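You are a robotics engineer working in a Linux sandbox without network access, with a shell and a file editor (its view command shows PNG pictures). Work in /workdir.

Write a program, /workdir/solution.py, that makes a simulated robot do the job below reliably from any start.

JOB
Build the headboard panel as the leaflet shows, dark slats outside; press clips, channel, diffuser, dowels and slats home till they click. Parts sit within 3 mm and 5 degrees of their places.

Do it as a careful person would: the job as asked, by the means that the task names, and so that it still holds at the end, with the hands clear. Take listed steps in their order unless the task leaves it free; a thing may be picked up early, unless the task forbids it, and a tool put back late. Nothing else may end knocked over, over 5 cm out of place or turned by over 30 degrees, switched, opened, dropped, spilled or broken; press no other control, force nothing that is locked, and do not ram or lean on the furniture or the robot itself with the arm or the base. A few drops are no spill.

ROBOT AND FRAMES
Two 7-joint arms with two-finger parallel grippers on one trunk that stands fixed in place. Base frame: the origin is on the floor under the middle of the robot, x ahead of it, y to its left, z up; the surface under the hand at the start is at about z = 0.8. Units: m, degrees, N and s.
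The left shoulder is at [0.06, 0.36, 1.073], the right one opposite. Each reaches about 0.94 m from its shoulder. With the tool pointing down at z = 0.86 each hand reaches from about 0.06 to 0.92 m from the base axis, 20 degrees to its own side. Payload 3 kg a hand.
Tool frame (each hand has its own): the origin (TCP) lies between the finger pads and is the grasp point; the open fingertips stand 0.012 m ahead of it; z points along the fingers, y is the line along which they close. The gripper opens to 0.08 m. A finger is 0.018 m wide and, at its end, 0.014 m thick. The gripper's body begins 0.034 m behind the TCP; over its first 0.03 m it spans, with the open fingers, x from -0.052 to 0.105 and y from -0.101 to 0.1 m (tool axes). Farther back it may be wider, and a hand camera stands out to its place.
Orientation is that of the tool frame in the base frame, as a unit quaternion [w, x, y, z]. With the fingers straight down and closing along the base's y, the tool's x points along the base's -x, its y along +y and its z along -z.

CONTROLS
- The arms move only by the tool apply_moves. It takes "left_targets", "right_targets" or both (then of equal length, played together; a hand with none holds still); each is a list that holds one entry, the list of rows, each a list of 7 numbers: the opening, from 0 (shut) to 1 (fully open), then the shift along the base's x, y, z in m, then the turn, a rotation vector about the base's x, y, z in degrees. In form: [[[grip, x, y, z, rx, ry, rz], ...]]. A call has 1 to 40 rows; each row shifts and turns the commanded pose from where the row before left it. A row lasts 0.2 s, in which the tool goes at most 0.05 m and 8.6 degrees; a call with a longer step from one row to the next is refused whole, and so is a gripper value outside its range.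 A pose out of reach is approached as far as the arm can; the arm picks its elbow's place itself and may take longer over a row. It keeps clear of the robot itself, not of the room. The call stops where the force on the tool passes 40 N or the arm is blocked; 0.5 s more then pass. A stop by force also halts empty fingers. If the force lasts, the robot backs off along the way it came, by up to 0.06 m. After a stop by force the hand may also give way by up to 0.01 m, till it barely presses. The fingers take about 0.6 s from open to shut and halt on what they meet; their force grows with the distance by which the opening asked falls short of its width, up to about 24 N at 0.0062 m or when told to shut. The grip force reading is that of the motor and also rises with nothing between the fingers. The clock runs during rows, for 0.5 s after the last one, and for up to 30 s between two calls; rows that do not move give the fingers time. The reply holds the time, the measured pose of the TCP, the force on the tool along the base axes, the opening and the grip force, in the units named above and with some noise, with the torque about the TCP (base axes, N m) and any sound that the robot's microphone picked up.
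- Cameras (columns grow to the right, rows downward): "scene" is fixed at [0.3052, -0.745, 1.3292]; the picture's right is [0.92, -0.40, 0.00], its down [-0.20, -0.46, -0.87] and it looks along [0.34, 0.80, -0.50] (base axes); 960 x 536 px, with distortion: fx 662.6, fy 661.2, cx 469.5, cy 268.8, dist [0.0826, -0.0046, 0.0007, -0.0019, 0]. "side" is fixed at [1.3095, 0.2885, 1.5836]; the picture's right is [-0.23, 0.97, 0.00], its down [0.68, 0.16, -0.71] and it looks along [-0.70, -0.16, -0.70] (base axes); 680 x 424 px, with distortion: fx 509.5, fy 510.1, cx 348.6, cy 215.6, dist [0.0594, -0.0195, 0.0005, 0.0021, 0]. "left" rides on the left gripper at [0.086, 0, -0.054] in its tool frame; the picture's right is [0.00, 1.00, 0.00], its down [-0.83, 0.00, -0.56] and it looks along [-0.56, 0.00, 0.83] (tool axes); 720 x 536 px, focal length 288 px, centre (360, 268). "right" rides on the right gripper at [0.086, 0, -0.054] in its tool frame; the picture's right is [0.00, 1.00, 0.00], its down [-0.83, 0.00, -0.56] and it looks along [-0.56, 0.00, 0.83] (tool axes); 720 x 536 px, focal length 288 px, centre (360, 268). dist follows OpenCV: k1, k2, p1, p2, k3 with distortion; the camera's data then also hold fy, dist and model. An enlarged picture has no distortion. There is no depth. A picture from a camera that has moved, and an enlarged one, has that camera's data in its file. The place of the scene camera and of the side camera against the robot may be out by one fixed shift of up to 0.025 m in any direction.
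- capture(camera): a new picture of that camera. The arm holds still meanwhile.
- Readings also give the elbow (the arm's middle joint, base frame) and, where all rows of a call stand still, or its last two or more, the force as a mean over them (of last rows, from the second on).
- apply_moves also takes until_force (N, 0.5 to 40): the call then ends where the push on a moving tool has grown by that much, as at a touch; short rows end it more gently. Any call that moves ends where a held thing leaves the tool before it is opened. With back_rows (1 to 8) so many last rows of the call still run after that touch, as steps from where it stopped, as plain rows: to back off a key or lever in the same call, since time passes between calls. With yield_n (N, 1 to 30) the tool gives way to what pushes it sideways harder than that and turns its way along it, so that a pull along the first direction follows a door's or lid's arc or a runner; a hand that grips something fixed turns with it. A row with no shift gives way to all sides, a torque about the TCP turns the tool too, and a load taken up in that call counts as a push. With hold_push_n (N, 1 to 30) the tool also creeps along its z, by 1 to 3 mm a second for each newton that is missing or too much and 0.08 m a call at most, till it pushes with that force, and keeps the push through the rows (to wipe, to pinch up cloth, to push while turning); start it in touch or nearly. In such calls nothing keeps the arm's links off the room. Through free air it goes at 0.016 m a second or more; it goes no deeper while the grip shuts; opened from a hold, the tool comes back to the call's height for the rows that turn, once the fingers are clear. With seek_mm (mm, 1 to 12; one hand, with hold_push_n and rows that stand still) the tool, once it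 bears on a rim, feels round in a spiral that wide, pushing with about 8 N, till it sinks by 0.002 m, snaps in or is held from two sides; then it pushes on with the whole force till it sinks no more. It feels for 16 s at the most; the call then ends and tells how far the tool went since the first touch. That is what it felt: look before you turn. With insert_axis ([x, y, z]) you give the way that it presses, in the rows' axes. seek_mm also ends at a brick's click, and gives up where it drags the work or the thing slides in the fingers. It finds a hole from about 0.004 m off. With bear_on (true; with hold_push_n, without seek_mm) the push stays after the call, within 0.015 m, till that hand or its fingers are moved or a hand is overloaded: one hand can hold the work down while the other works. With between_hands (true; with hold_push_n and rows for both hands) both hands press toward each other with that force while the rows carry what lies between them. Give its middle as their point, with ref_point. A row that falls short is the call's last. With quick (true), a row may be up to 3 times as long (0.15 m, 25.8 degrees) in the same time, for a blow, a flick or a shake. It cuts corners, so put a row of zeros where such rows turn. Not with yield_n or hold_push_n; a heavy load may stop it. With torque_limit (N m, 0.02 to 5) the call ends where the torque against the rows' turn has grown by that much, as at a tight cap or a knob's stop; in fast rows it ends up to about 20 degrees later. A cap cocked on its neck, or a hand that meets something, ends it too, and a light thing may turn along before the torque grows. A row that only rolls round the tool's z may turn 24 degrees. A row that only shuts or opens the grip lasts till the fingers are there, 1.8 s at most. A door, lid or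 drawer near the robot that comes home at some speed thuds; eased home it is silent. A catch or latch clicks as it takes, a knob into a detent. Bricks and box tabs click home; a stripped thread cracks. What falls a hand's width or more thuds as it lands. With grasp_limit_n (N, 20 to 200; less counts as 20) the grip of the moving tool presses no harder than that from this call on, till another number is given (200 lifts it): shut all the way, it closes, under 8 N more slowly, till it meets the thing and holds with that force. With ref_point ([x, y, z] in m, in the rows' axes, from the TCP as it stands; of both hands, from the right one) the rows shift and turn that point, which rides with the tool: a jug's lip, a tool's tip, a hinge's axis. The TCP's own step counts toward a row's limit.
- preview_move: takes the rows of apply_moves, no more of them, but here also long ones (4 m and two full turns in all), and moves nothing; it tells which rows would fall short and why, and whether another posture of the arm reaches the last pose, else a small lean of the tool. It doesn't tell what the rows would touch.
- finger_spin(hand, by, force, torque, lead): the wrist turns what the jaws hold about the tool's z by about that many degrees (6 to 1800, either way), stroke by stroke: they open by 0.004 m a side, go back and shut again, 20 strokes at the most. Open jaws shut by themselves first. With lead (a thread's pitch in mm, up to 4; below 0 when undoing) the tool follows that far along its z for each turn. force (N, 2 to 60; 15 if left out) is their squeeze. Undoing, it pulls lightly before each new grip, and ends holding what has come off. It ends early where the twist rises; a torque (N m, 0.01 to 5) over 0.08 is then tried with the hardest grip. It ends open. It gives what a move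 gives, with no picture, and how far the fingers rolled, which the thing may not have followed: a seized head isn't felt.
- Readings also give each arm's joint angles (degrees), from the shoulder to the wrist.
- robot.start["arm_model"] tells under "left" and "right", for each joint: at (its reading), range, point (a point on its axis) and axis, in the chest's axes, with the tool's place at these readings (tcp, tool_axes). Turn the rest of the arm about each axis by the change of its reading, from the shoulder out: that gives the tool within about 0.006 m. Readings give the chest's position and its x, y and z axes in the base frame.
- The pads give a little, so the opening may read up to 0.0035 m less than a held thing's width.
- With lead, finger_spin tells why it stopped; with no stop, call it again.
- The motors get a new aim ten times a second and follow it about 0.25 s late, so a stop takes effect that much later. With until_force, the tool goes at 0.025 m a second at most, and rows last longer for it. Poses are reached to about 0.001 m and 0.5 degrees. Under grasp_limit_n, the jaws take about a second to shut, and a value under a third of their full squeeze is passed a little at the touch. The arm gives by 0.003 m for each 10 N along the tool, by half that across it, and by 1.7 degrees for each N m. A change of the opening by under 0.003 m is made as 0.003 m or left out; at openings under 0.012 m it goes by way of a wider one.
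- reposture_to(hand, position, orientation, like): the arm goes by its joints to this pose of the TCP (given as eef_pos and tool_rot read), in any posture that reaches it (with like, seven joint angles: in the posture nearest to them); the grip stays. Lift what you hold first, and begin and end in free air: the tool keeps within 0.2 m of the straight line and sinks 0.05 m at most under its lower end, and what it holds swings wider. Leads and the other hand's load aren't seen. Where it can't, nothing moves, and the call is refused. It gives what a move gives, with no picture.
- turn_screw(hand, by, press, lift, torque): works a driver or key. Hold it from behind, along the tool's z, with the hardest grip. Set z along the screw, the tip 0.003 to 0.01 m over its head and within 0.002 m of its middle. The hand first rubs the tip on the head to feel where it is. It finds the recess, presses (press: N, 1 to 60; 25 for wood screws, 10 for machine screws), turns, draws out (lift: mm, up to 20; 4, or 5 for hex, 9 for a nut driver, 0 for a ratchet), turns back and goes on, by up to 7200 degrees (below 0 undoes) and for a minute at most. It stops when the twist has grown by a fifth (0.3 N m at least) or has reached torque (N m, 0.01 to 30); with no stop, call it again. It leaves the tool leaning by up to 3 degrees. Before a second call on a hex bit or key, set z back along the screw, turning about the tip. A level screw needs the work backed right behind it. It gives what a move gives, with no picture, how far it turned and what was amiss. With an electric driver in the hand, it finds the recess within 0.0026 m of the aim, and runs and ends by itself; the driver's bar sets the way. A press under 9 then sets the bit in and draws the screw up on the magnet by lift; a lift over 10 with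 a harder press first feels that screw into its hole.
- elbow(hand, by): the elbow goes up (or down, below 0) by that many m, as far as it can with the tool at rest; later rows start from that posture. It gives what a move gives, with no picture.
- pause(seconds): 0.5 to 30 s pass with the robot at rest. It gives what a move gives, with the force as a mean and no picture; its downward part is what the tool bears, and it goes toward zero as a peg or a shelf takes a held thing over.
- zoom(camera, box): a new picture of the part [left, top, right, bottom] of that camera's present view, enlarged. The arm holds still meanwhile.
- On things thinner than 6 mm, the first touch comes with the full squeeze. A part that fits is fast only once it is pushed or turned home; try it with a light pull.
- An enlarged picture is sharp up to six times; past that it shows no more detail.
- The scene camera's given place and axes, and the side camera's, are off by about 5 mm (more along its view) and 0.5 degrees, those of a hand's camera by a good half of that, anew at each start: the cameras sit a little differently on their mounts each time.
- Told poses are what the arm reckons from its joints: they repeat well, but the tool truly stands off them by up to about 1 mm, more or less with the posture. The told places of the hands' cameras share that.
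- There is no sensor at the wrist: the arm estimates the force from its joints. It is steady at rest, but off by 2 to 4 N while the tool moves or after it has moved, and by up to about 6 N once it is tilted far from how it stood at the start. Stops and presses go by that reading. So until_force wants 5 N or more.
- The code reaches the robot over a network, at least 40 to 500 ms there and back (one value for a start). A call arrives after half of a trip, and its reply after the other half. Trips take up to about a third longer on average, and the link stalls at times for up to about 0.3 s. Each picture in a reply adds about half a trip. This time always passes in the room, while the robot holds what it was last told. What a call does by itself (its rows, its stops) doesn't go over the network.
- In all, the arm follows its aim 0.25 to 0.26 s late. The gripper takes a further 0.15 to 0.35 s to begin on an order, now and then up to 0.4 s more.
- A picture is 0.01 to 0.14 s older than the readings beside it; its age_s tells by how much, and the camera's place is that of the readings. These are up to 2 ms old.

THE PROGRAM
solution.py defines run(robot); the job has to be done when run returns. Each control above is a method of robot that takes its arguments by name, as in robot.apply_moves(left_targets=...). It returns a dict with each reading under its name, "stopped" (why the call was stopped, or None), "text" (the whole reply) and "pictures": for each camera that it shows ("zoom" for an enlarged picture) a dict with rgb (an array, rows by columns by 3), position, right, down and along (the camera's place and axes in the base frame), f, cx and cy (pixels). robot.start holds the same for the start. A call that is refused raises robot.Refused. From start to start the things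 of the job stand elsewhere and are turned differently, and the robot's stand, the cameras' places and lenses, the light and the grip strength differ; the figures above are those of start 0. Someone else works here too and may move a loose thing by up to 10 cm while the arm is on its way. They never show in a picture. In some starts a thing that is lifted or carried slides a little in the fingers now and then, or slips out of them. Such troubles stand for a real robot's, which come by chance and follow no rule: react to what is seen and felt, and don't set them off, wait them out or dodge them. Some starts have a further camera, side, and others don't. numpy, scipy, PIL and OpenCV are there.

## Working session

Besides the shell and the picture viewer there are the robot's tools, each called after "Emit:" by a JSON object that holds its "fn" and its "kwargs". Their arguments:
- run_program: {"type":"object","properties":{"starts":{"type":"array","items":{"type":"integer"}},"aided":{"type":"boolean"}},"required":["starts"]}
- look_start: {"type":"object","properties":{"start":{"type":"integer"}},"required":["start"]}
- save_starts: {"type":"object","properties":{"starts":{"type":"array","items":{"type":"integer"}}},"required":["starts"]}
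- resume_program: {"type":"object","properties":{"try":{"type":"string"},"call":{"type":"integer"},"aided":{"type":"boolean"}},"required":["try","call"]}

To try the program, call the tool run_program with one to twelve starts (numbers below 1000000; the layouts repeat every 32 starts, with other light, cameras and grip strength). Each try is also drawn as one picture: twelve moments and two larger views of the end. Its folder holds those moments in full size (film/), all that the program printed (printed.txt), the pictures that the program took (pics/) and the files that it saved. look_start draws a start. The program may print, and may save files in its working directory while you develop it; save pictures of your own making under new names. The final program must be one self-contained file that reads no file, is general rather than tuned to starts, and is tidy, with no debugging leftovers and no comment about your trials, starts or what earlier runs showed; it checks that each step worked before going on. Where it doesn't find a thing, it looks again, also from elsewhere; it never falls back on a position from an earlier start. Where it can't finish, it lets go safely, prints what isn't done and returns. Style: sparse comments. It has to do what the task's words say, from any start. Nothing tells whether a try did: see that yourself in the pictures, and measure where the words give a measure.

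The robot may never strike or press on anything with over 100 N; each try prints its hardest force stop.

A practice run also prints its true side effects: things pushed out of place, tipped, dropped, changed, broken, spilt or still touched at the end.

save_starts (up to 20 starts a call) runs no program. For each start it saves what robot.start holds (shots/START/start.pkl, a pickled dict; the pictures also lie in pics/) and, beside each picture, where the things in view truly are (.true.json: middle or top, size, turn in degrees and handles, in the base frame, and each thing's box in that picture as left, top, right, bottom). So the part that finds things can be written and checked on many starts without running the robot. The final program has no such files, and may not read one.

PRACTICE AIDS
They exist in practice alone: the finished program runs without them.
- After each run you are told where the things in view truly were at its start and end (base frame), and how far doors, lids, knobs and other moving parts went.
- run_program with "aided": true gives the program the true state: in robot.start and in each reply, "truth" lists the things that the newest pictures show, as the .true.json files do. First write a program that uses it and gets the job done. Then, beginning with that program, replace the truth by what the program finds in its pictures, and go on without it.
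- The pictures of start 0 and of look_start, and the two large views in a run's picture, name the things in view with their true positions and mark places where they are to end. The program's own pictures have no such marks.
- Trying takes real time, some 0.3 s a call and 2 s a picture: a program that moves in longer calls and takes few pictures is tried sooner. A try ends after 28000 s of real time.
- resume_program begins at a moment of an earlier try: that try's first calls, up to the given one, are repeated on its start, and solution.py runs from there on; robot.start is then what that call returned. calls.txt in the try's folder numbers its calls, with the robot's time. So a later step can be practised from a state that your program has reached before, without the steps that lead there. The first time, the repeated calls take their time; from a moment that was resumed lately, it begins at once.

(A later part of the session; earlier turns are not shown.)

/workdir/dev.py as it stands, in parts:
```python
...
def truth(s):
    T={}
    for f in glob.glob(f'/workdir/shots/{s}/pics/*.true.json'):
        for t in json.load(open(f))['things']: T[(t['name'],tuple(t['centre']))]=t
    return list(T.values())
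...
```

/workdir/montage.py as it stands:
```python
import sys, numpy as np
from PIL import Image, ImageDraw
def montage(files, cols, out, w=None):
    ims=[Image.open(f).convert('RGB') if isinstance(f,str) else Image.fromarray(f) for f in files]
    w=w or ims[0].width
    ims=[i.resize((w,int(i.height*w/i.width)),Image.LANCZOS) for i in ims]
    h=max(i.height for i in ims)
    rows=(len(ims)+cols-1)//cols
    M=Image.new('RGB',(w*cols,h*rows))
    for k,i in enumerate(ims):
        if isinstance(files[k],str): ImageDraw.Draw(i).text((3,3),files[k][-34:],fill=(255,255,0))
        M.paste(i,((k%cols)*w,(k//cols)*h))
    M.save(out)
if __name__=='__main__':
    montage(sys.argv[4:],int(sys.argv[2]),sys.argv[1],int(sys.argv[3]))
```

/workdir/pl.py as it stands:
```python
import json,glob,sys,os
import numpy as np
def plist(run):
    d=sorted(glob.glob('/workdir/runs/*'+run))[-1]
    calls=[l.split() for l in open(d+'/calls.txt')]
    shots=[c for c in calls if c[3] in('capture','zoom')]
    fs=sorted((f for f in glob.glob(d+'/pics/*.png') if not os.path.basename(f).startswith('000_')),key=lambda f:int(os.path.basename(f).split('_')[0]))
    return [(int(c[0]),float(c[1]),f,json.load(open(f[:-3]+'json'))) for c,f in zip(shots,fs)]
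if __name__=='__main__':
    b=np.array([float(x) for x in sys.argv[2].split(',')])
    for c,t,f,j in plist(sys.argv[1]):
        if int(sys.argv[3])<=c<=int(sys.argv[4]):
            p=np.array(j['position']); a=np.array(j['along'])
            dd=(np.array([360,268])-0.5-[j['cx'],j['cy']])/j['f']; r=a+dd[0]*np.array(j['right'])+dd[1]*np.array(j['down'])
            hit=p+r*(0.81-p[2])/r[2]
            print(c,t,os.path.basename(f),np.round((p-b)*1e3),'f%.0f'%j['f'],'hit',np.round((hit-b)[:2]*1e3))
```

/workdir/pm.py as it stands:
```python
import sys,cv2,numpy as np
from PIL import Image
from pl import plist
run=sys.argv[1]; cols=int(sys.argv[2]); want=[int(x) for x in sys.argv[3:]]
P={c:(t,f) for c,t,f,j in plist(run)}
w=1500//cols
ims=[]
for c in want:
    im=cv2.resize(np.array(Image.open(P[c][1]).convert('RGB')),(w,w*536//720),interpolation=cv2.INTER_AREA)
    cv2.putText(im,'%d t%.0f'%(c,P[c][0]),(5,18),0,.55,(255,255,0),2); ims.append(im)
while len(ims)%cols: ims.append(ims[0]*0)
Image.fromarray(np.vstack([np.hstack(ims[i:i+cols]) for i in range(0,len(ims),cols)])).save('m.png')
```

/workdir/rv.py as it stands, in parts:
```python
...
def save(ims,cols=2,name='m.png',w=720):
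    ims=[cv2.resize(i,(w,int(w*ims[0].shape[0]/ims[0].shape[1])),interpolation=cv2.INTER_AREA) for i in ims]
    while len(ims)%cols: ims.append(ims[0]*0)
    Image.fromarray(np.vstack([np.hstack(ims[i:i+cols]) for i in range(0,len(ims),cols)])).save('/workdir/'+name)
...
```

View /workdir/m.png

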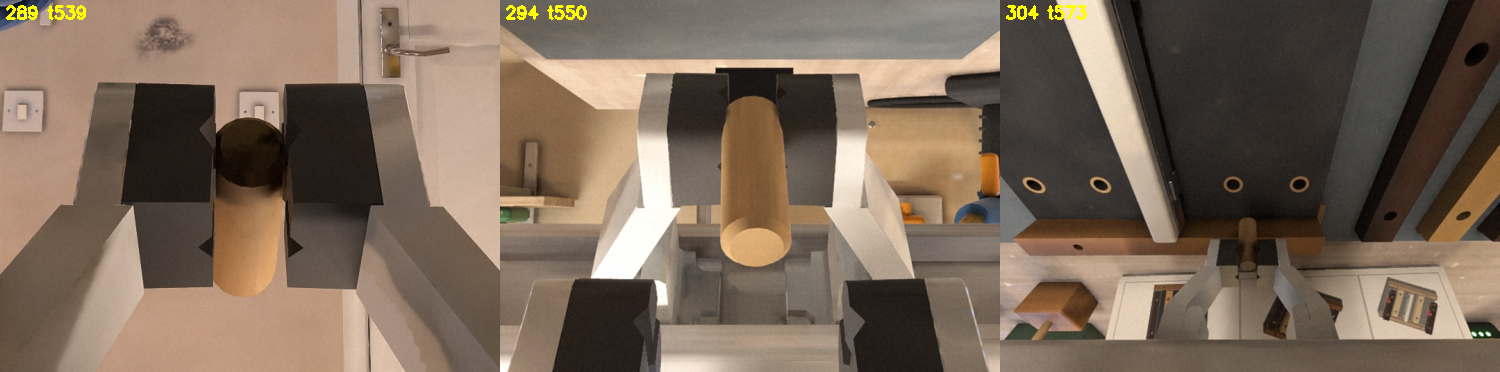

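```bash
cd /workdir; sed -n 915,960p runs/033_start16/calls.txt | tr '\n' ';'; python3 pl.py 033_start16 .54,0,.827 900 960; python3 pm.py 033_start16 3 546 548 915 917 619 621 656 658 700 702 757 759
```

```text
915 1882.1 s zoom;916 1884.2 s apply_moves;917 1884.5 s zoom;918 1887.0 s apply_moves;919 1892.5 s apply_moves;920 1893.5 s apply_moves;921 1894.8 s apply_moves;922 1896.7 s apply_moves;923 1898.0 s pause;924 1899.5 s apply_moves;925 1900.8 s pause;926 1903.1 s apply_moves;927 1907.1 s apply_moves;928 1908.9 s reposture_to;929 1910.9 s apply_moves;930 1914.7 s apply_moves;931 1915.0 s capture;932 1917.5 s apply_moves;933 1917.8 s capture;934 1920.5 s apply_moves;935 1920.7 s capture;936 1923.2 s apply_moves;937 1923.5 s capture;938 1926.2 s apply_moves;939 1926.4 s capture;940 1928.9 s apply_moves;941 1929.2 s capture;942 1931.7 s apply_moves;943 1933.6 s apply_moves;944 1937.5 s apply_moves;945 1937.7 s capture;946 1940.3 s apply_moves;947 1940.5 s capture;948 1943.2 s apply_moves;949 1943.5 s capture;950 1946.0 s apply_moves;951 1946.2 s capture;952 1948.9 s apply_moves;953 1949.1 s capture;954 1951.6 s apply_moves;955 1951.9 s capture;956 1954.4 s apply_moves;957 1988.6 s apply_moves;958 1988.8 s zoom;959 1990.9 s apply_moves;960 1991.2 s zoom;905 1859.4 971_right.png [-25.  12. 133.] f288 hit [76. 11.]
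911 1871.1 977_right.png [-24.  12. 133.] f288 hit [77. 11.]
915 1882.1 982_zoom.png [-220.   69.  147.] f1396 hit [-166.   17.]
917 1884.5 984_zoom.png [-257.   30.  112.] f1317 hit [-167.   18.]
931 1915.0 998_right.png [-171.  -19.  255.] f288 hit [ 14. -20.]
933 1917.8 1000_right.png [-25. -19. 255.] f288 hit [159. -20.]
935 1920.7 1002_right.png [ -25. -219.  255.] f288 hit [ 159. -220.]
937 1923.5 1004_right.png [-171. -219.  255.] f288 hit [  13. -220.]
939 1926.4 1006_right.png [-171. -419.  256.] f288 hit [  13. -420.]
941 1929.2 1008_right.png [ -26. -419.  256.] f288 hit [ 158. -420.]
945 1937.7 1012_left.png [-171.   21.  254.] f288 hit [12. 20.]
947 1940.5 1014_left.png [-26.  21. 253.] f288 hit [157.  20.]
949 1943.5 1016_left.png [-26. 220. 253.] f288 hit [157. 219.]
951 1946.2 1018_left.png [-171.  221.  254.] f288 hit [ 13. 220.]
953 1949.1 1020_left.png [-171.  421.  253.] f288 hit [ 12. 420.]
955 1951.9 1022_left.png [-26. 420. 254.] f288 hit [158. 419.]
958 1988.8 1026_zoom.png [-185.   63.  148.] f1401 hit [-121.  118.]
960 1991.2 1028_zoom.png [-218.  106.  113.] f1236 hit [-114.  114.]
```

View /workdir/m.png

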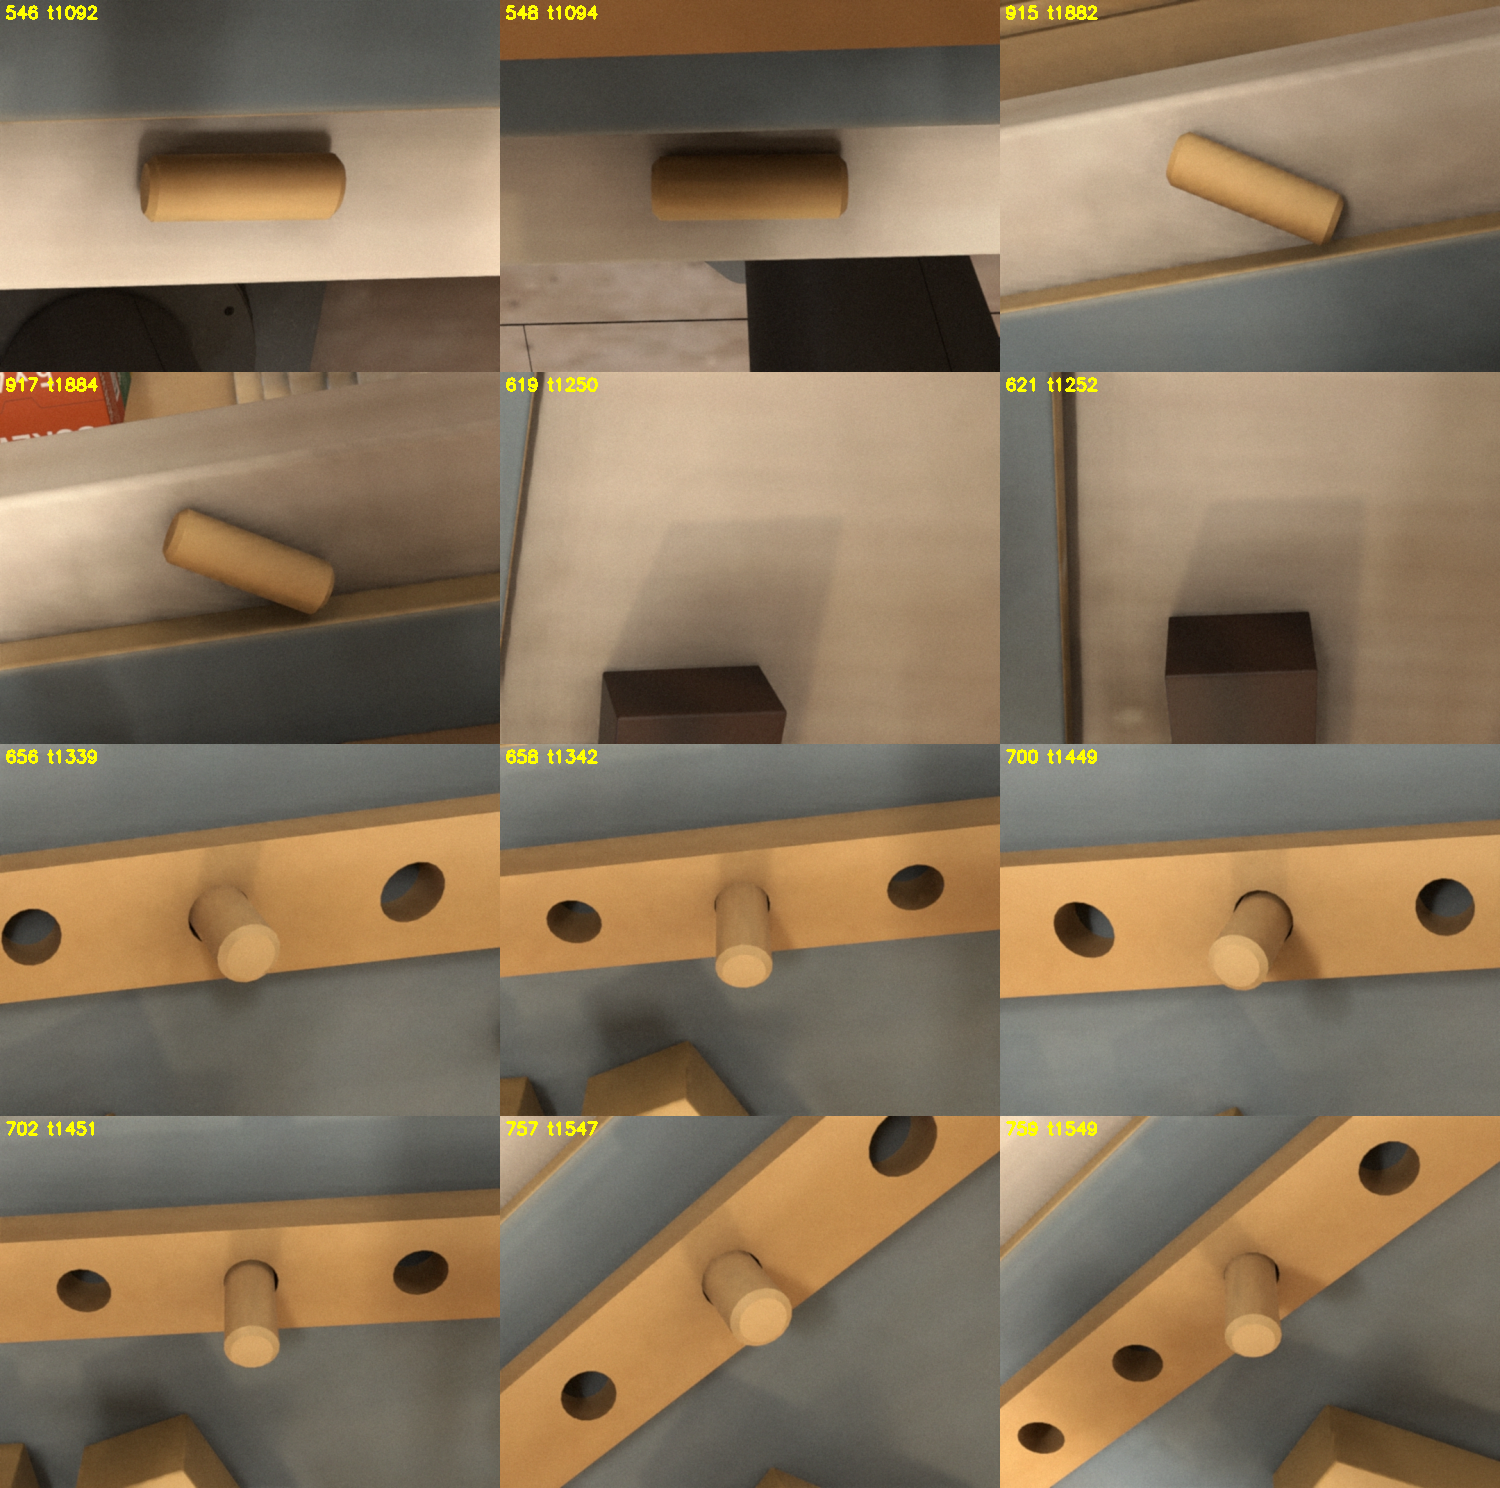

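```bash
cd /workdir; python3 pl.py 033_start22 .64,-.05,.827 200 900 | grep -v 'f288' | cut -c1-100
```

```text
202 369.4 237_zoom.png [ -36. -230.  203.] f486 hit [  17. -174.]
204 371.6 239_zoom.png [ -66. -184.  113.] f385 hit [   3. -186.]
233 419.4 270_zoom.png [ -35. -281.  203.] f498 hit [  16. -229.]
235 421.6 272_zoom.png [ -64. -236.  113.] f401 hit [   2. -238.]
259 460.1 298_zoom.png [ -67. -324.  203.] f490 hit [ -17. -267.]
261 462.3 300_zoom.png [ -99. -280.  113.] f383 hit [ -32. -279.]
289 515.5 330_zoom.png [-216.   68.  147.] f1185 hit [-147.   24.]
291 517.5 332_zoom.png [-245.   22.  112.] f1145 hit [-146.   27.]
302 539.9 344_zoom.png [ -1. 139.  60.] f1113 hit [ -8. 516.]
306 549.2 348_zoom.png [  1. -99.  90.] f1141 hit [ 132. 9845.]
318 572.5 361_zoom.png [-24. -63. 129.] f1023 hit [163. -65.]
339 612.8 383_zoom.png [-195.  278.  146.] f1179 hit [-148.  212.]
341 614.8 385_zoom.png [-238.  245.  112.] f1132 hit [-145.  215.]
350 635.3 394_zoom.png [ -0. 138.  60.] f1104 hit [ -5. 505.]
354 644.6 399_zoom.png [   3. -100.   91.] f1140 hit [  112. 11011.]
365 667.3 410_zoom.png [-143.  -63.  129.] f1025 hit [ 41. -66.]
395 722.7 442_zoom.png [  5. 487. 146.] f1228 hit [ 82. 503.]
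397 724.7 444_zoom.png [ -3. 541. 112.] f1184 hit [ 80. 503.]
407 748.0 454_zoom.png [ -1. 138.  60.] f1111 hit [ -6. 507.]
411 757.3 459_zoom.png [   2. -100.   91.] f1138 hit [  169. 10948.]
422 779.8 470_zoom.png [-144.  -10.  129.] f1022 hit [ 44. -14.]
452 835.1 501_zoom.png [ 13. 491. 147.] f1238 hit [ 85. 458.]
454 837.1 503_zoom.png [ 38. 539. 112.] f1185 hit [ 83. 459.]
463 859.4 513_zoom.png [ -0. 139.  59.] f1113 hit [ -4. 496.]
467 868.6 517_zoom.png [   3. -100.   90.] f1141 hit [  104. 11256.]
478 890.7 529_zoom.png [-144.   13.  129.] f1026 hit [44. 10.]
508 944.5 560_zoom.png [ 75. 408. 147.] f1234 hit [129. 463.]
510 946.5 562_zoom.png [114. 371. 112.] f1182 hit [128. 462.]
519 969.4 571_zoom.png [  0. 138.  60.] f1108 hit [ -4. 513.]
523 978.7 575_zoom.png [  3. -99.  91.] f1142 hit [  59. 8452.]
538 1004.4 591_zoom.png [-142.   65.  129.] f1023 hit [43. 63.]
568 1057.5 622_zoom.png [-91. 558. 145.] f1222 hit [-44. 495.]
570 1059.5 624_zoom.png [-46. 588. 111.] f1183 hit [-44. 497.]
580 1083.0 634_zoom.png [ -1. 138.  60.] f1113 hit [ -4. 511.]
584 1092.2 639_zoom.png [   2. -100.   90.] f1136 hit [  134. 10469.]
597 1116.5 652_zoom.png [-24. -11. 128.] f1021 hit [166. -14.]
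626 1166.7 682_zoom.png [-132.  -93.  147.] f1252 hit [-149.  -17.]
628 1168.7 684_zoom.png [-81. -75. 112.] f1280 hit [-151.  -16.]
663 1256.0 720_zoom.png [-86. 363. 148.] f1185 hit [-79. 281.]
665 1258.0 722_zoom.png [-32. 364. 112.] f1129 hit [-83. 282.]
685 1289.1 743_zoom.png [ -0. 140.  59.] f1130 hit [ -4. 498.]
689 1298.6 747_zoom.png [  3. -99.  90.] f1141 hit [  101. 10659.]
700 1321.3 758_zoom.png [-24.  14. 127.] f1019 hit [166.  10.]
730 1375.3 789_zoom.png [-68. 135. 147.] f1164 hit [-132.  106.]
732 1377.3 791_zoom.png [-52.  83. 112.] f1049 hit [-136.  112.]
767 1463.9 827_zoom.png [-188. -152.  148.] f1440 hit [-120. -108.]
769 1465.9 829_zoom.png [-217. -106.  113.] f1270 hit [-116. -112.]
771 1474.0 831_zoom.png [ -65. -137.  148.] f1232 hit [-128. -107.]
773 1476.0 833_zoom.png [-48. -85. 112.] f1116 hit [-131. -110.]
813 1577.4 875_zoom.png [-186.   73.  149.] f1452 hit [-119.  123.]
815 1579.4 877_zoom.png [-217.  117.  115.] f1281 hit [-115.  120.]
818 1588.5 880_zoom.png [-183.  173.  147.] f1484 hit [-124.  119.]
820 1590.5 882_zoom.png [-219.  133.  112.] f1382 hit [-120.  120.]
867 1685.5 930_zoom.png [-194. -131.  148.] f1318 hit [-118.  -92.]
869 1687.5 932_zoom.png [-217.  -83.  114.] f1140 hit [-111. -101.]
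```

```bash
cd /workdir; sed -n 626,665p runs/033_start22/calls.txt | tr '\n' ';'; python3 pl.py 033_start22 .64,-.05,.827 626 700; python3 pm.py 033_start22 3 289 291 626 628 663 665
```

```text
626 1166.7 s zoom;627 1168.6 s apply_moves;628 1168.7 s zoom;629 1170.5 s pause;630 1172.0 s apply_moves;631 1177.0 s apply_moves;632 1178.1 s pause;633 1179.5 s apply_moves;634 1181.1 s apply_moves;635 1184.7 s apply_moves;636 1184.9 s capture;637 1187.2 s apply_moves;638 1187.3 s capture;639 1189.8 s apply_moves;640 1189.9 s capture;641 1192.2 s apply_moves;642 1192.3 s capture;643 1194.8 s apply_moves;644 1194.9 s capture;645 1197.2 s apply_moves;646 1197.3 s capture;647 1200.1 s apply_moves;648 1202.3 s apply_moves;649 1205.9 s apply_moves;650 1206.0 s capture;651 1208.4 s apply_moves;652 1208.5 s capture;653 1211.0 s apply_moves;654 1211.1 s capture;655 1213.4 s apply_moves;656 1213.5 s capture;657 1216.0 s apply_moves;658 1216.1 s capture;659 1218.4 s apply_moves;660 1218.5 s capture;661 1221.2 s apply_moves;662 1255.8 s apply_moves;663 1256.0 s zoom;664 1257.8 s apply_moves;665 1258.0 s zoom;626 1166.7 682_zoom.png [-132.  -93.  147.] f1252 hit [-149.  -17.]
628 1168.7 684_zoom.png [-81. -75. 112.] f1280 hit [-151.  -16.]
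636 1184.9 692_right.png [-169.  -20.  256.] f288 hit [ 16. -18.]
638 1187.3 694_right.png [-24. -20. 256.] f288 hit [161. -18.]
640 1189.9 696_right.png [ -24. -219.  256.] f288 hit [ 160. -218.]
642 1192.3 698_right.png [-168. -220.  256.] f288 hit [  16. -219.]
644 1194.9 700_right.png [-168. -419.  256.] f288 hit [  16. -418.]
646 1197.3 702_right.png [ -23. -419.  256.] f288 hit [ 161. -419.]
650 1206.0 706_left.png [-172.   20.  253.] f288 hit [10. 20.]
652 1208.5 708_left.png [-27.  20. 254.] f288 hit [155.  20.]
654 1211.1 711_left.png [-27. 220. 254.] f288 hit [156. 220.]
656 1213.5 713_left.png [-171.  221.  254.] f288 hit [ 11. 220.]
658 1216.1 715_left.png [-171.  420.  254.] f288 hit [ 11. 420.]
660 1218.5 717_left.png [-26. 420. 254.] f288 hit [157. 419.]
663 1256.0 720_zoom.png [-86. 363. 148.] f1185 hit [-79. 281.]
665 1258.0 722_zoom.png [-32. 364. 112.] f1129 hit [-83. 282.]
685 1289.1 743_zoom.png [ -0. 140.  59.] f1130 hit [ -4. 498.]
689 1298.6 747_zoom.png [  3. -99.  90.] f1141 hit [  101. 10659.]
699 1321.1 757_right.png [-24.  13. 127.] f288 hit [74. 13.]
700 1321.3 758_zoom.png [-24.  14. 127.] f1019 hit [166.  10.]
```

View /workdir/m.png

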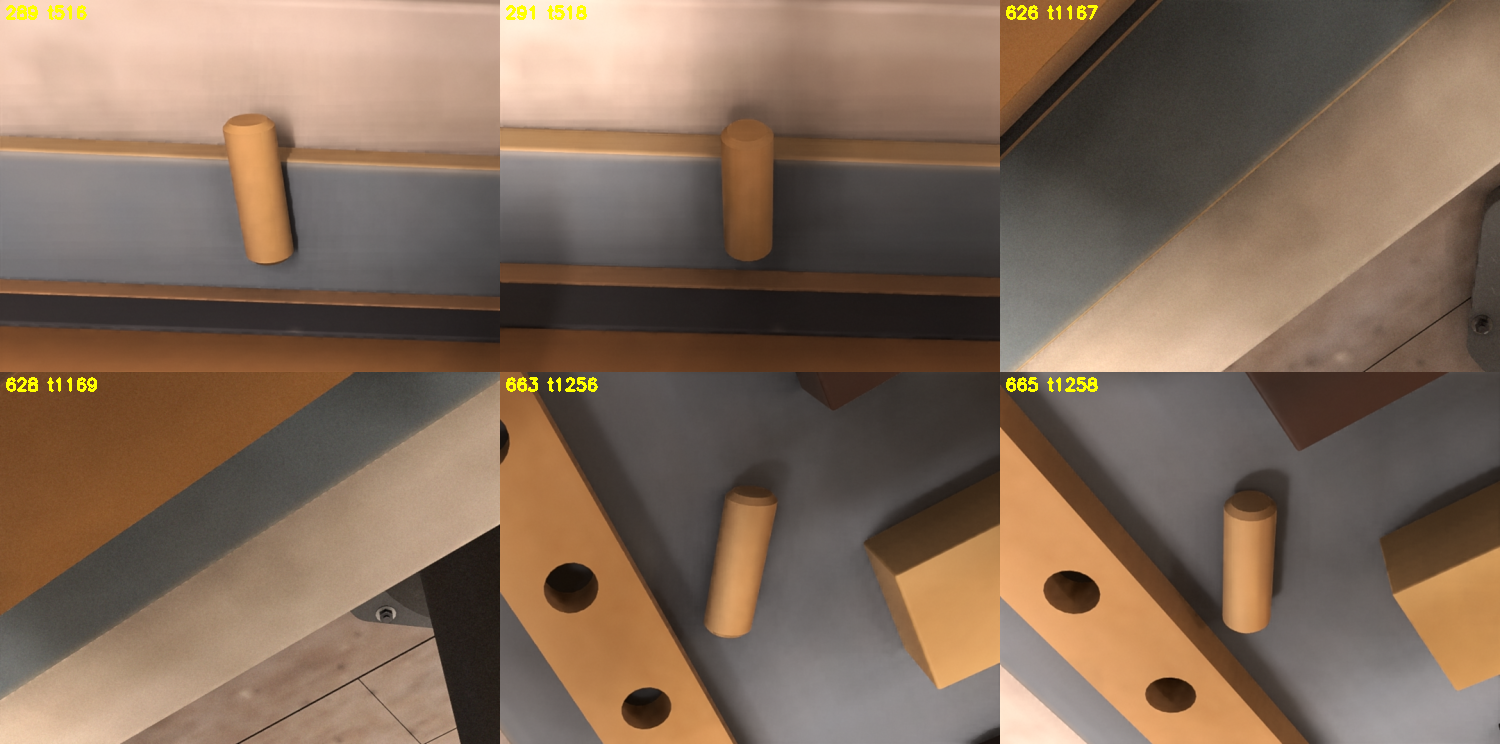

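```bash
cd /workdir; cat > pc.py <<'EOF'
# crops round a world point from all pictures that show it
import sys,cv2,numpy as np
from PIL import Image
from pl import plist
run=sys.argv[1]; P=np.array([float(x) for x in sys.argv[2].split(',')]); a,b=int(sys.argv[3]),int(sys.argv[4]); r=float(sys.argv[5]) if len(sys.argv)>5 else .05
ims=[]
for c,t,f,j in plist(run):
    if not a<=c<=b: continue
    q=np.array([j['right'],j['down'],j['along']])@(P-j['position'])
    if q[2]<.03: continue
    u,v=j['cx']+j['f']*q[0]/q[2],j['cy']+j['f']*q[1]/q[2]
    if not(5<u<715 and 5<v<531): continue
    s=j['f']*r/q[2]/110
    im=cv2.warpAffine(np.array(Image.open(f).convert('RGB')),np.array([[s,0,u-110*s],[0,s,v-110*s]]),(220,220),flags=cv2.WARP_INVERSE_MAP|cv2.INTER_LINEAR)
    cv2.putText(im,'%d t%.0f'%(c,t),(5,18),0,.55,(255,255,0),2); ims.append(im)
print(len(ims)); ims=ims[:42]
cols=7
while len(ims)%cols: ims.append(ims[0]*0)
Image.fromarray(np.vstack([np.hstack(ims[i:i+cols]) for i in range(0,len(ims),cols)])).save('m.png')
EOF
python3 pc.py 033_start22 .486,-.07,.812 40 640 .06
```

```text
25
```

View /workdir/m.png

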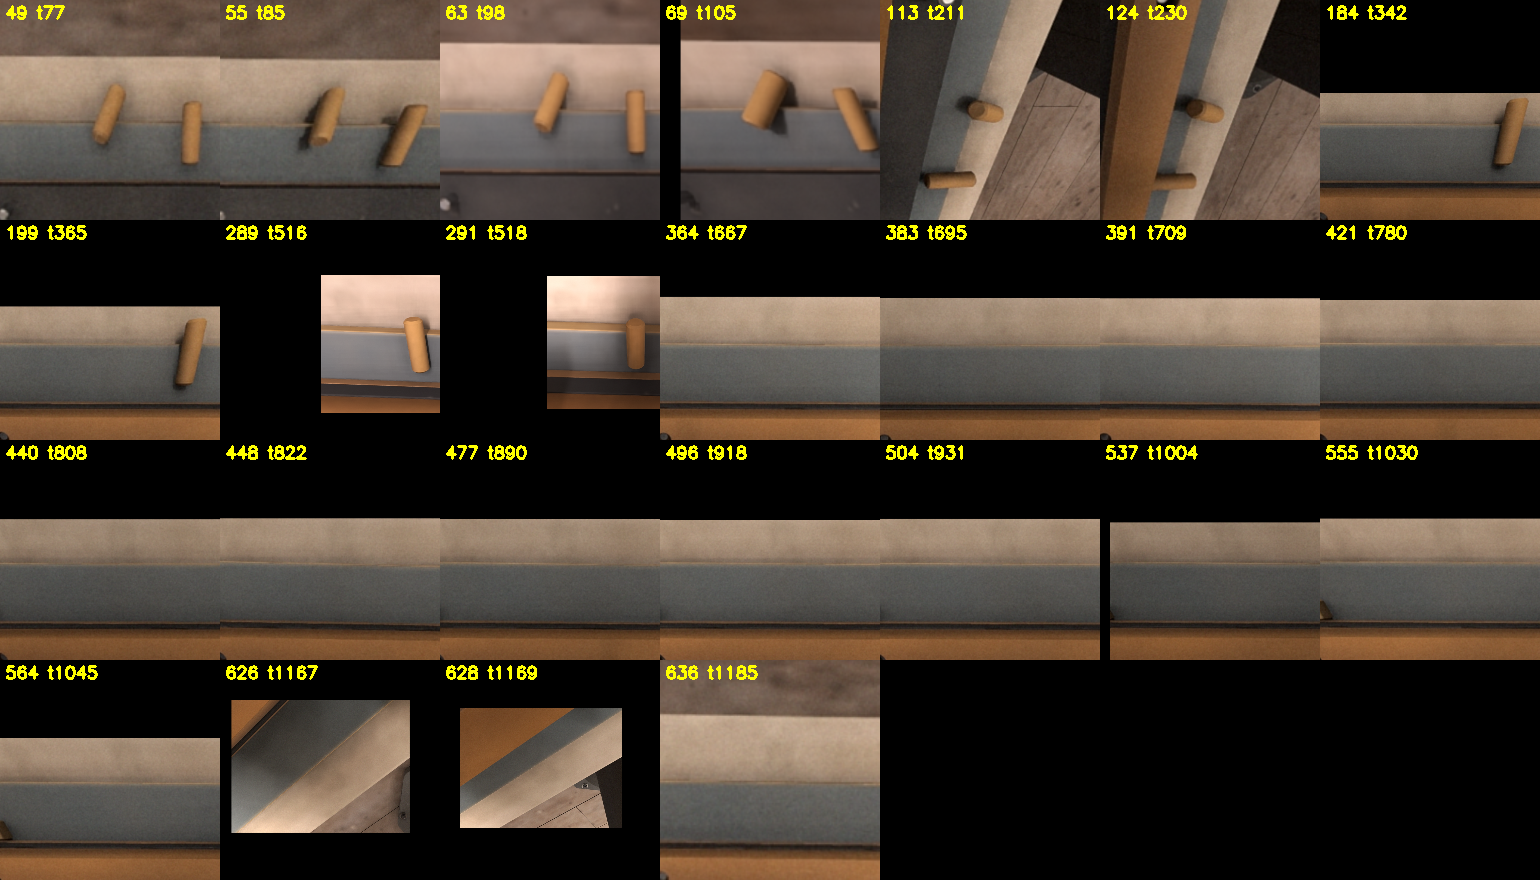

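```bash
cd /workdir; sed -n 113,186p runs/033_start22/calls.txt | tr '\n' ';'; echo; python3 pl.py 033_start22 .64,-.05,.827 70 200; python3 pc.py 033_start22 .58,-.102,.827 40 240 .025
```

```text
113 210.9 s capture;114 212.8 s apply_moves;115 215.0 s apply_moves;116 215.8 s apply_moves;117 218.6 s apply_moves;118 220.6 s apply_moves;119 223.3 s apply_moves;120 224.5 s apply_moves;121 226.9 s apply_moves;122 228.3 s apply_moves;123 230.3 s apply_moves;124 230.4 s capture;125 232.3 s apply_moves;126 234.5 s apply_moves;127 234.6 s zoom;128 236.5 s apply_moves;129 236.6 s zoom;130 240.3 s apply_moves;131 244.9 s apply_moves;132 246.8 s apply_moves;133 248.6 s apply_moves;134 250.2 s apply_moves;135 253.4 s apply_moves;136 253.5 s capture;137 253.7 s zoom;138 255.5 s apply_moves;139 258.5 s apply_moves;140 259.4 s apply_moves;141 260.2 s apply_moves;142 261.0 s apply_moves;143 261.8 s apply_moves;144 262.6 s apply_moves;145 263.4 s apply_moves;146 265.3 s apply_moves;147 267.3 s apply_moves;148 269.3 s apply_moves;149 272.0 s apply_moves;150 273.2 s apply_moves;151 275.6 s apply_moves;152 277.0 s apply_moves;153 279.0 s apply_moves;154 279.1 s capture;155 281.1 s apply_moves;156 284.4 s apply_moves;157 284.5 s zoom;158 286.3 s apply_moves;159 286.4 s zoom;160 290.6 s apply_moves;161 295.7 s apply_moves;162 297.5 s apply_moves;163 299.3 s apply_moves;164 301.1 s apply_moves;165 303.9 s apply_moves;166 308.1 s apply_moves;167 309.9 s apply_moves;168 311.7 s apply_moves;169 315.3 s apply_moves;170 316.7 s apply_moves;171 318.8 s apply_moves;172 321.2 s apply_moves;173 321.3 s zoom;174 323.2 s apply_moves;175 323.3 s zoom;176 327.0 s apply_moves;177 331.6 s apply_moves;178 332.4 s apply_moves;179 333.2 s apply_moves;180 335.0 s apply_moves;181 336.8 s apply_moves;182 338.4 s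 apply_moves;183 341.5 s apply_moves;184 341.6 s capture;185 341.8 s zoom;186 343.4 s apply_moves;
71 107.7 088_left.png [-171.  420.  254.] f288 hit [ 13. 420.]
73 110.0 090_left.png [-26. 420. 254.] f288 hit [158. 420.]
76 145.8 095_zoom.png [ -55. -299.  203.] f463 hit [   3. -373.]
78 148.0 097_zoom.png [ -85. -344.  112.] f339 hit [ -20. -346.]
85 164.5 106_right.png [ 70. -86. 118.] f288 hit [70.  7.]
101 187.7 124_right.png [ 68. -85. 133.] f288 hit [69. 17.]
104 193.5 127_zoom.png [ -14. -369.  204.] f462 hit [  52. -434.]
106 195.7 130_zoom.png [ -39. -417.  113.] f337 hit [  25. -409.]
113 210.9 138_right.png [-67. -85. 119.] f288 hit [-67.   6.]
124 230.4 151_right.png [-67. -86. 132.] f288 hit [-67.  15.]
127 234.6 154_zoom.png [-196. -185.  147.] f1330 hit [-124. -152.]
129 236.6 156_zoom.png [-167. -231.  113.] f1211 hit [-127. -147.]
136 253.5 164_right.png [-31. -40. 114.] f288 hit [ 58. -41.]
137 253.7 165_zoom.png [-31. -40. 114.] f1131 hit [153. -43.]
154 279.1 184_right.png [-29. -38. 134.] f288 hit [ 72. -38.]
157 284.5 187_zoom.png [-227. -312.  149.] f1338 hit [-154. -295.]
159 286.4 189_zoom.png [-234. -258.  114.] f1223 hit [-152. -298.]
173 321.3 205_zoom.png [-176. -285.  149.] f1073 hit [-116. -336.]
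175 323.3 207_zoom.png [-206. -330.  115.] f983 hit [-112. -330.]
184 341.6 217_right.png [-140.  -40.  114.] f288 hit [-53. -40.]
185 341.8 218_zoom.png [-140.  -40.  114.] f1123 hit [ 42. -43.]
199 364.8 234_right.png [-141.  -40.  133.] f288 hit [-39. -40.]
16
```

View /workdir/m.png

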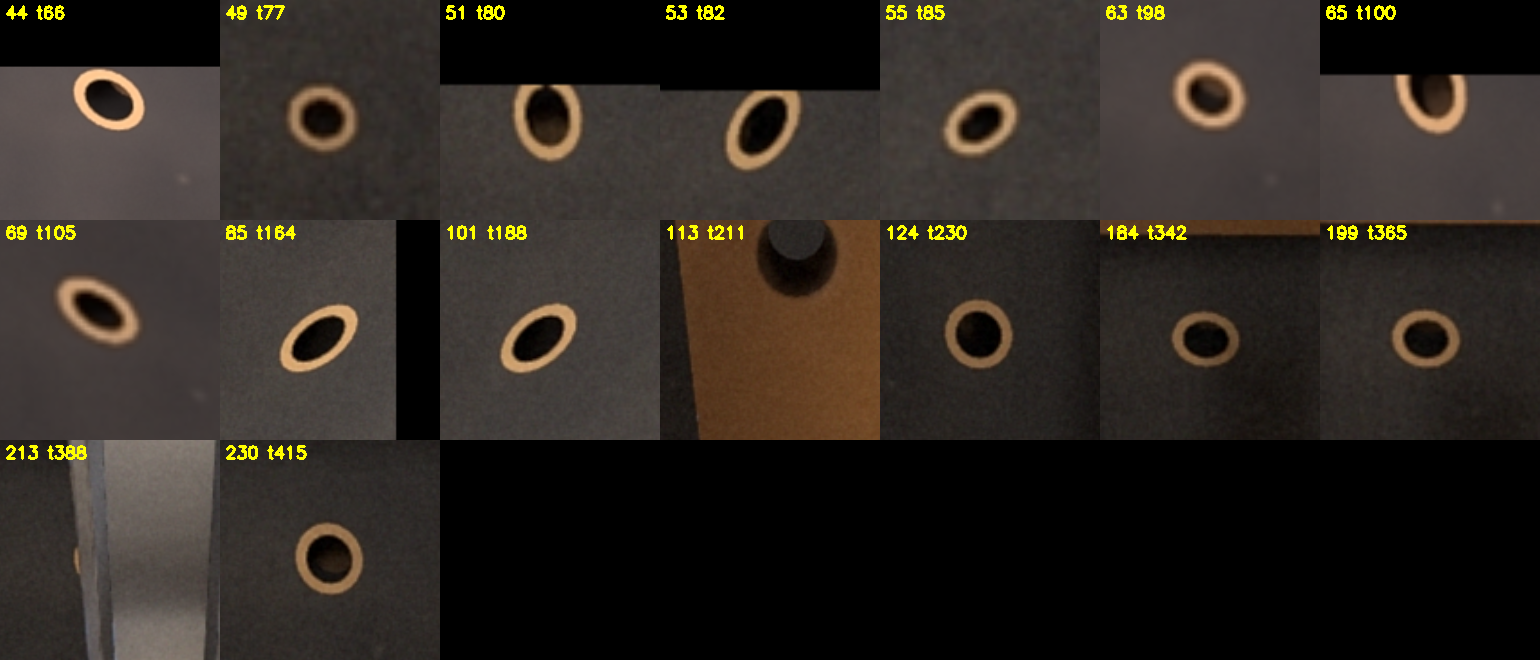

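```bash
cd /workdir; cat lay.py | head -30; ls shots; python3 - <<'EOF'
from dev import *
for s in range(16):
    T=truth(s)
    rails=[t for t in T if 'board' in t['name'].lower()]
    if s==0: print(set(t['name'] for t in T)); print([t for t in T if 'dowel' in t['name']][0])
EOF
```

```text
from rv import *
def draw(things,mark=(),lo=(-170,100),hi=(220,520),k=1.0):
    im=np.full((int((hi[0]-lo[0])*k),int((hi[1]-lo[1])*k),3),255,np.uint8)
    px=lambda P:np.int32(np.c_[hi[1]-P[:,1]*1e3,hi[0]-P[:,0]*1e3]*k*16)
    for t in things:
        if t.shape.name=='table': continue
        H=cv2.convexHull(px(t.pose@t.shape.corners))
        c={'mat':(200,220,200),'dowel':(220,120,0),'rack':(0,0,255),'board':(160,160,160),'jig':(0,0,0)}.get(t.shape.name,(120,80,40))
        if t in mark: c=(255,0,0)
        if t.shape.name in('mat','dowel','board'): cv2.fillConvexPoly(im,H,c,cv2.LINE_AA,4)
        else: cv2.polylines(im,[H],True,c,1,cv2.LINE_AA,4)
    for t in things:
        if t.shape is DOWEL: cv2.putText(im,'%.0f'%(t.pose.p[2]*1e3)+('' if abs(t.pose.R[2,0])<.05 else '/%.0f'%np.degrees(np.arcsin(abs(t.pose.R[2,0])))),tuple((px(t.pose.p[None])[0]//16+[8,0]).tolist()),0,.35,(0,0,0))
    return im
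if __name__=='__main__':
    ims=[]
    for s in map(int,sys.argv[1:]):
        C=pickle.load(open(sorted(glob.glob('/workdir/runs/*_start%d'%s))[0]+'/calib.pkl','rb'))
        job=Job(FakeRobot()); job.board=Pose(*C[0][2:])
        for h in job.hands: h.board=job.board
        L=[Thing(NAMES[n],Pose(p,R)) for n,p,R in pickle.load(open('/tmp/all%d.pkl'%s,'rb'))]
        job.loose=[Thing(t.shape,job.board@t.pose) for t in L]
        bad=[l for l,t in zip(L,job.loose) if t.shape is DOWEL and not any(job.options(h,t,STEPS[5][1]) for h in job.hands)]
        im=draw([FIXTURES[1],FIXTURES[0]]+FIXTURES[2:]+L,bad); cv2.putText(im,'%d %.2f %.2f'%(s,*job.board.p[:2]),(5,15),0,.5,(0,0,0)); ims.append(im)
    save(ims,4,'m.png',420)
0
1
10
11
12
13
14
15
2
3
4
5
6
7
8
9
{'steel channel clip', 'oak edge rail', 'slat dowel', 'yellow diode bar', 'opal diffuser', 'aluminium light channel', 'pale oak slat'}
{'name': 'slat dowel', 'centre': [0.557, 0.525, 0.805], 'size': [0.01, 0.01, 0.03], 'yaw': 105.0, 'tilt': 90, 'foot_top_z': [0.8, 0.81], 'box': [514, 130, 526, 161]}
```

```bash
cd /workdir; printf 'def run(robot):\n    pass\n' > solution.py
```

```text
(no output)
```

Emit:
{"fn": "resume_program", "kwargs": {"try": "033_start22", "call": 156}}

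```text
start 22: the program ran to its end; ended at 284 s after 0 calls; force stops 0; side effects: none; picture: runs/034_start22/film.png
truly, at the start (base frame, m): oak edge rail middle [0.64, -0.395, 0.82], turned 0.0 degrees; oak edge rail middle [0.685, -0.457, 0.82], turned 7.0 degrees; yellow diode bar middle [0.675, -0.287, 0.813], turned -90.0 degrees; steel channel clip middle [0.507, -0.203, 0.817], turned 155.0 degrees; steel channel clip middle [0.483, -0.345, 0.814], turned 63.0 degrees; aluminium light channel middle [0.675, -0.235, 0.816], turned -90.0 degrees; opal diffuser middle [0.641, -0.327, 0.815], turned 92.0 degrees; slat dowel middle [0.77, 0.418, 0.805], turned -9.0 degrees; slat dowel middle [0.726, 0.402, 0.805], turned -150.0 degrees; slat dowel middle [0.726, 0.449, 0.805], turned 64.0 degrees; slat dowel middle [0.595, 0.439, 0.805], turned 97.0 degrees; slat dowel middle [0.496, 0.163, 0.814], turned -109.0 degrees; slat dowel middle [0.556, 0.231, 0.814], turned -33.0 degrees; slat dowel middle [0.486, -0.07, 0.812], turned -152.0 degrees; slat dowel middle [0.495, -0.024, 0.814], turned -87.0 degrees; pale oak slat middle [0.675, 0.335, 0.818], turned -90.0 degrees
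truly, at the end (base frame, m): oak edge rail middle [0.748, -0.05, 0.838], turned 90.0 degrees; oak edge rail middle [0.532, -0.049, 0.838], turned 90.0 degrees; yellow diode bar middle [0.675, -0.287, 0.813], turned -90.0 degrees; steel channel clip middle [0.695, -0.05, 0.835], turned 90.0 degrees; steel channel clip middle [0.483, -0.345, 0.814], turned 63.0 degrees; aluminium light channel middle [0.675, -0.235, 0.816], turned -90.0 degrees; opal diffuser middle [0.641, -0.327, 0.815], turned 92.0 degrees; slat dowel middle [0.77, 0.418, 0.805], turned -9.0 degrees; slat dowel middle [0.726, 0.402, 0.805], turned -150.0 degrees; slat dowel middle [0.726, 0.449, 0.805], turned 64.0 degrees; slat dowel middle [0.595, 0.439, 0.805], turned 97.0 degrees; slat dowel middle [0.496, 0.163, 0.814], turned -109.0 degrees; slat dowel middle [0.556, 0.231, 0.814], turned -33.0 degrees; slat dowel middle [0.485, -0.071, 0.812], turned -143.0 degrees; slat dowel middle [0.495, -0.024, 0.814], turned -87.0 degrees; pale oak slat middle [0.675, 0.335, 0.818], turned -90.0 degrees
```

```bash
cd /workdir; cat > solution.py <<'EOF'
def run(robot):
    for k in range(16):
        robot.pause(seconds=30)
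        r = robot.capture(camera="scene")
        print(round(r["clock"]), [(t["centre"], t["yaw"], t.get("tilt")) for t in r["truth"] if "dowel" in t["name"] and t["centre"][0] < 0.5] if isinstance(r["truth"], list) else r["truth"])
EOF
```

```text
(no output)
```

Emit:
{"fn": "resume_program", "kwargs": {"try": "033_start22", "call": 1, "aided": true}}

```text
start 22: the program crashed; ended at 34 s after 2 calls; force stops 0; side effects: none; picture: runs/035_start22/film.png
truly, at the start (base frame, m): oak edge rail middle [0.64, -0.395, 0.82], turned 0.0 degrees; oak edge rail middle [0.685, -0.457, 0.82], turned 7.0 degrees; yellow diode bar middle [0.675, -0.287, 0.813], turned -90.0 degrees; steel channel clip middle [0.507, -0.203, 0.817], turned 155.0 degrees; steel channel clip middle [0.483, -0.345, 0.814], turned 63.0 degrees; aluminium light channel middle [0.675, -0.235, 0.816], turned -90.0 degrees; opal diffuser middle [0.641, -0.327, 0.815], turned 92.0 degrees; slat dowel middle [0.77, 0.418, 0.805], turned -9.0 degrees; slat dowel middle [0.726, 0.402, 0.805], turned -150.0 degrees; slat dowel middle [0.726, 0.449, 0.805], turned 64.0 degrees; slat dowel middle [0.595, 0.439, 0.805], turned 97.0 degrees; slat dowel middle [0.496, 0.163, 0.814], turned -109.0 degrees; slat dowel middle [0.556, 0.231, 0.814], turned -33.0 degrees; slat dowel middle [0.486, -0.07, 0.812], turned -152.0 degrees; slat dowel middle [0.495, -0.024, 0.814], turned -87.0 degrees; pale oak slat middle [0.675, 0.335, 0.818], turned -90.0 degrees
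truly, at the end (base frame, m): oak edge rail middle [0.64, -0.395, 0.82], turned 0.0 degrees; oak edge rail middle [0.685, -0.457, 0.82], turned 7.0 degrees; yellow diode bar middle [0.675, -0.287, 0.813], turned -90.0 degrees; steel channel clip middle [0.507, -0.203, 0.817], turned 155.0 degrees; steel channel clip middle [0.483, -0.345, 0.814], turned 63.0 degrees; aluminium light channel middle [0.675, -0.235, 0.816], turned -90.0 degrees; opal diffuser middle [0.641, -0.327, 0.815], turned 92.0 degrees; slat dowel middle [0.77, 0.418, 0.805], turned -9.0 degrees; slat dowel middle [0.726, 0.402, 0.805], turned -150.0 degrees; slat dowel middle [0.726, 0.449, 0.805], turned 64.0 degrees; slat dowel middle [0.595, 0.439, 0.805], turned 97.0 degrees; slat dowel middle [0.496, 0.163, 0.814], turned -109.0 degrees; slat dowel middle [0.556, 0.231, 0.814], turned -33.0 degrees; slat dowel middle [0.486, -0.07, 0.812], turned -152.0 degrees; slat dowel middle [0.495, -0.024, 0.814], turned -87.0 degrees; pale oak slat middle [0.675, 0.335, 0.818], turned -90.0 degrees
Traceback (most recent call last):
  File "solution.py", line 5, in run
    print(round(r["clock"]), [(t["centre"], t["yaw"], t.get("tilt")) for t in r["truth"] if "dowel" in t["name"] and t["centre"][0] < 0.5] if isinstance(r["truth"], list) else r["truth"])
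                ~^^^^^^^^^
KeyError: 'clock'
```

```bash
cd /workdir; cat > solution.py <<'EOF'
def run(robot):
    for k in range(18):
        c = robot.pause(seconds=30)["clock"]
        r = robot.capture(camera="scene")
        T = r["truth"]; T = T["things"] if isinstance(T, dict) else T
        print(round(c), [(t["centre"], t["yaw"], t.get("tilt")) for t in T if "dowel" in t["name"] and t["centre"][0] < 0.5])
EOF
```

```text
(no output)
```

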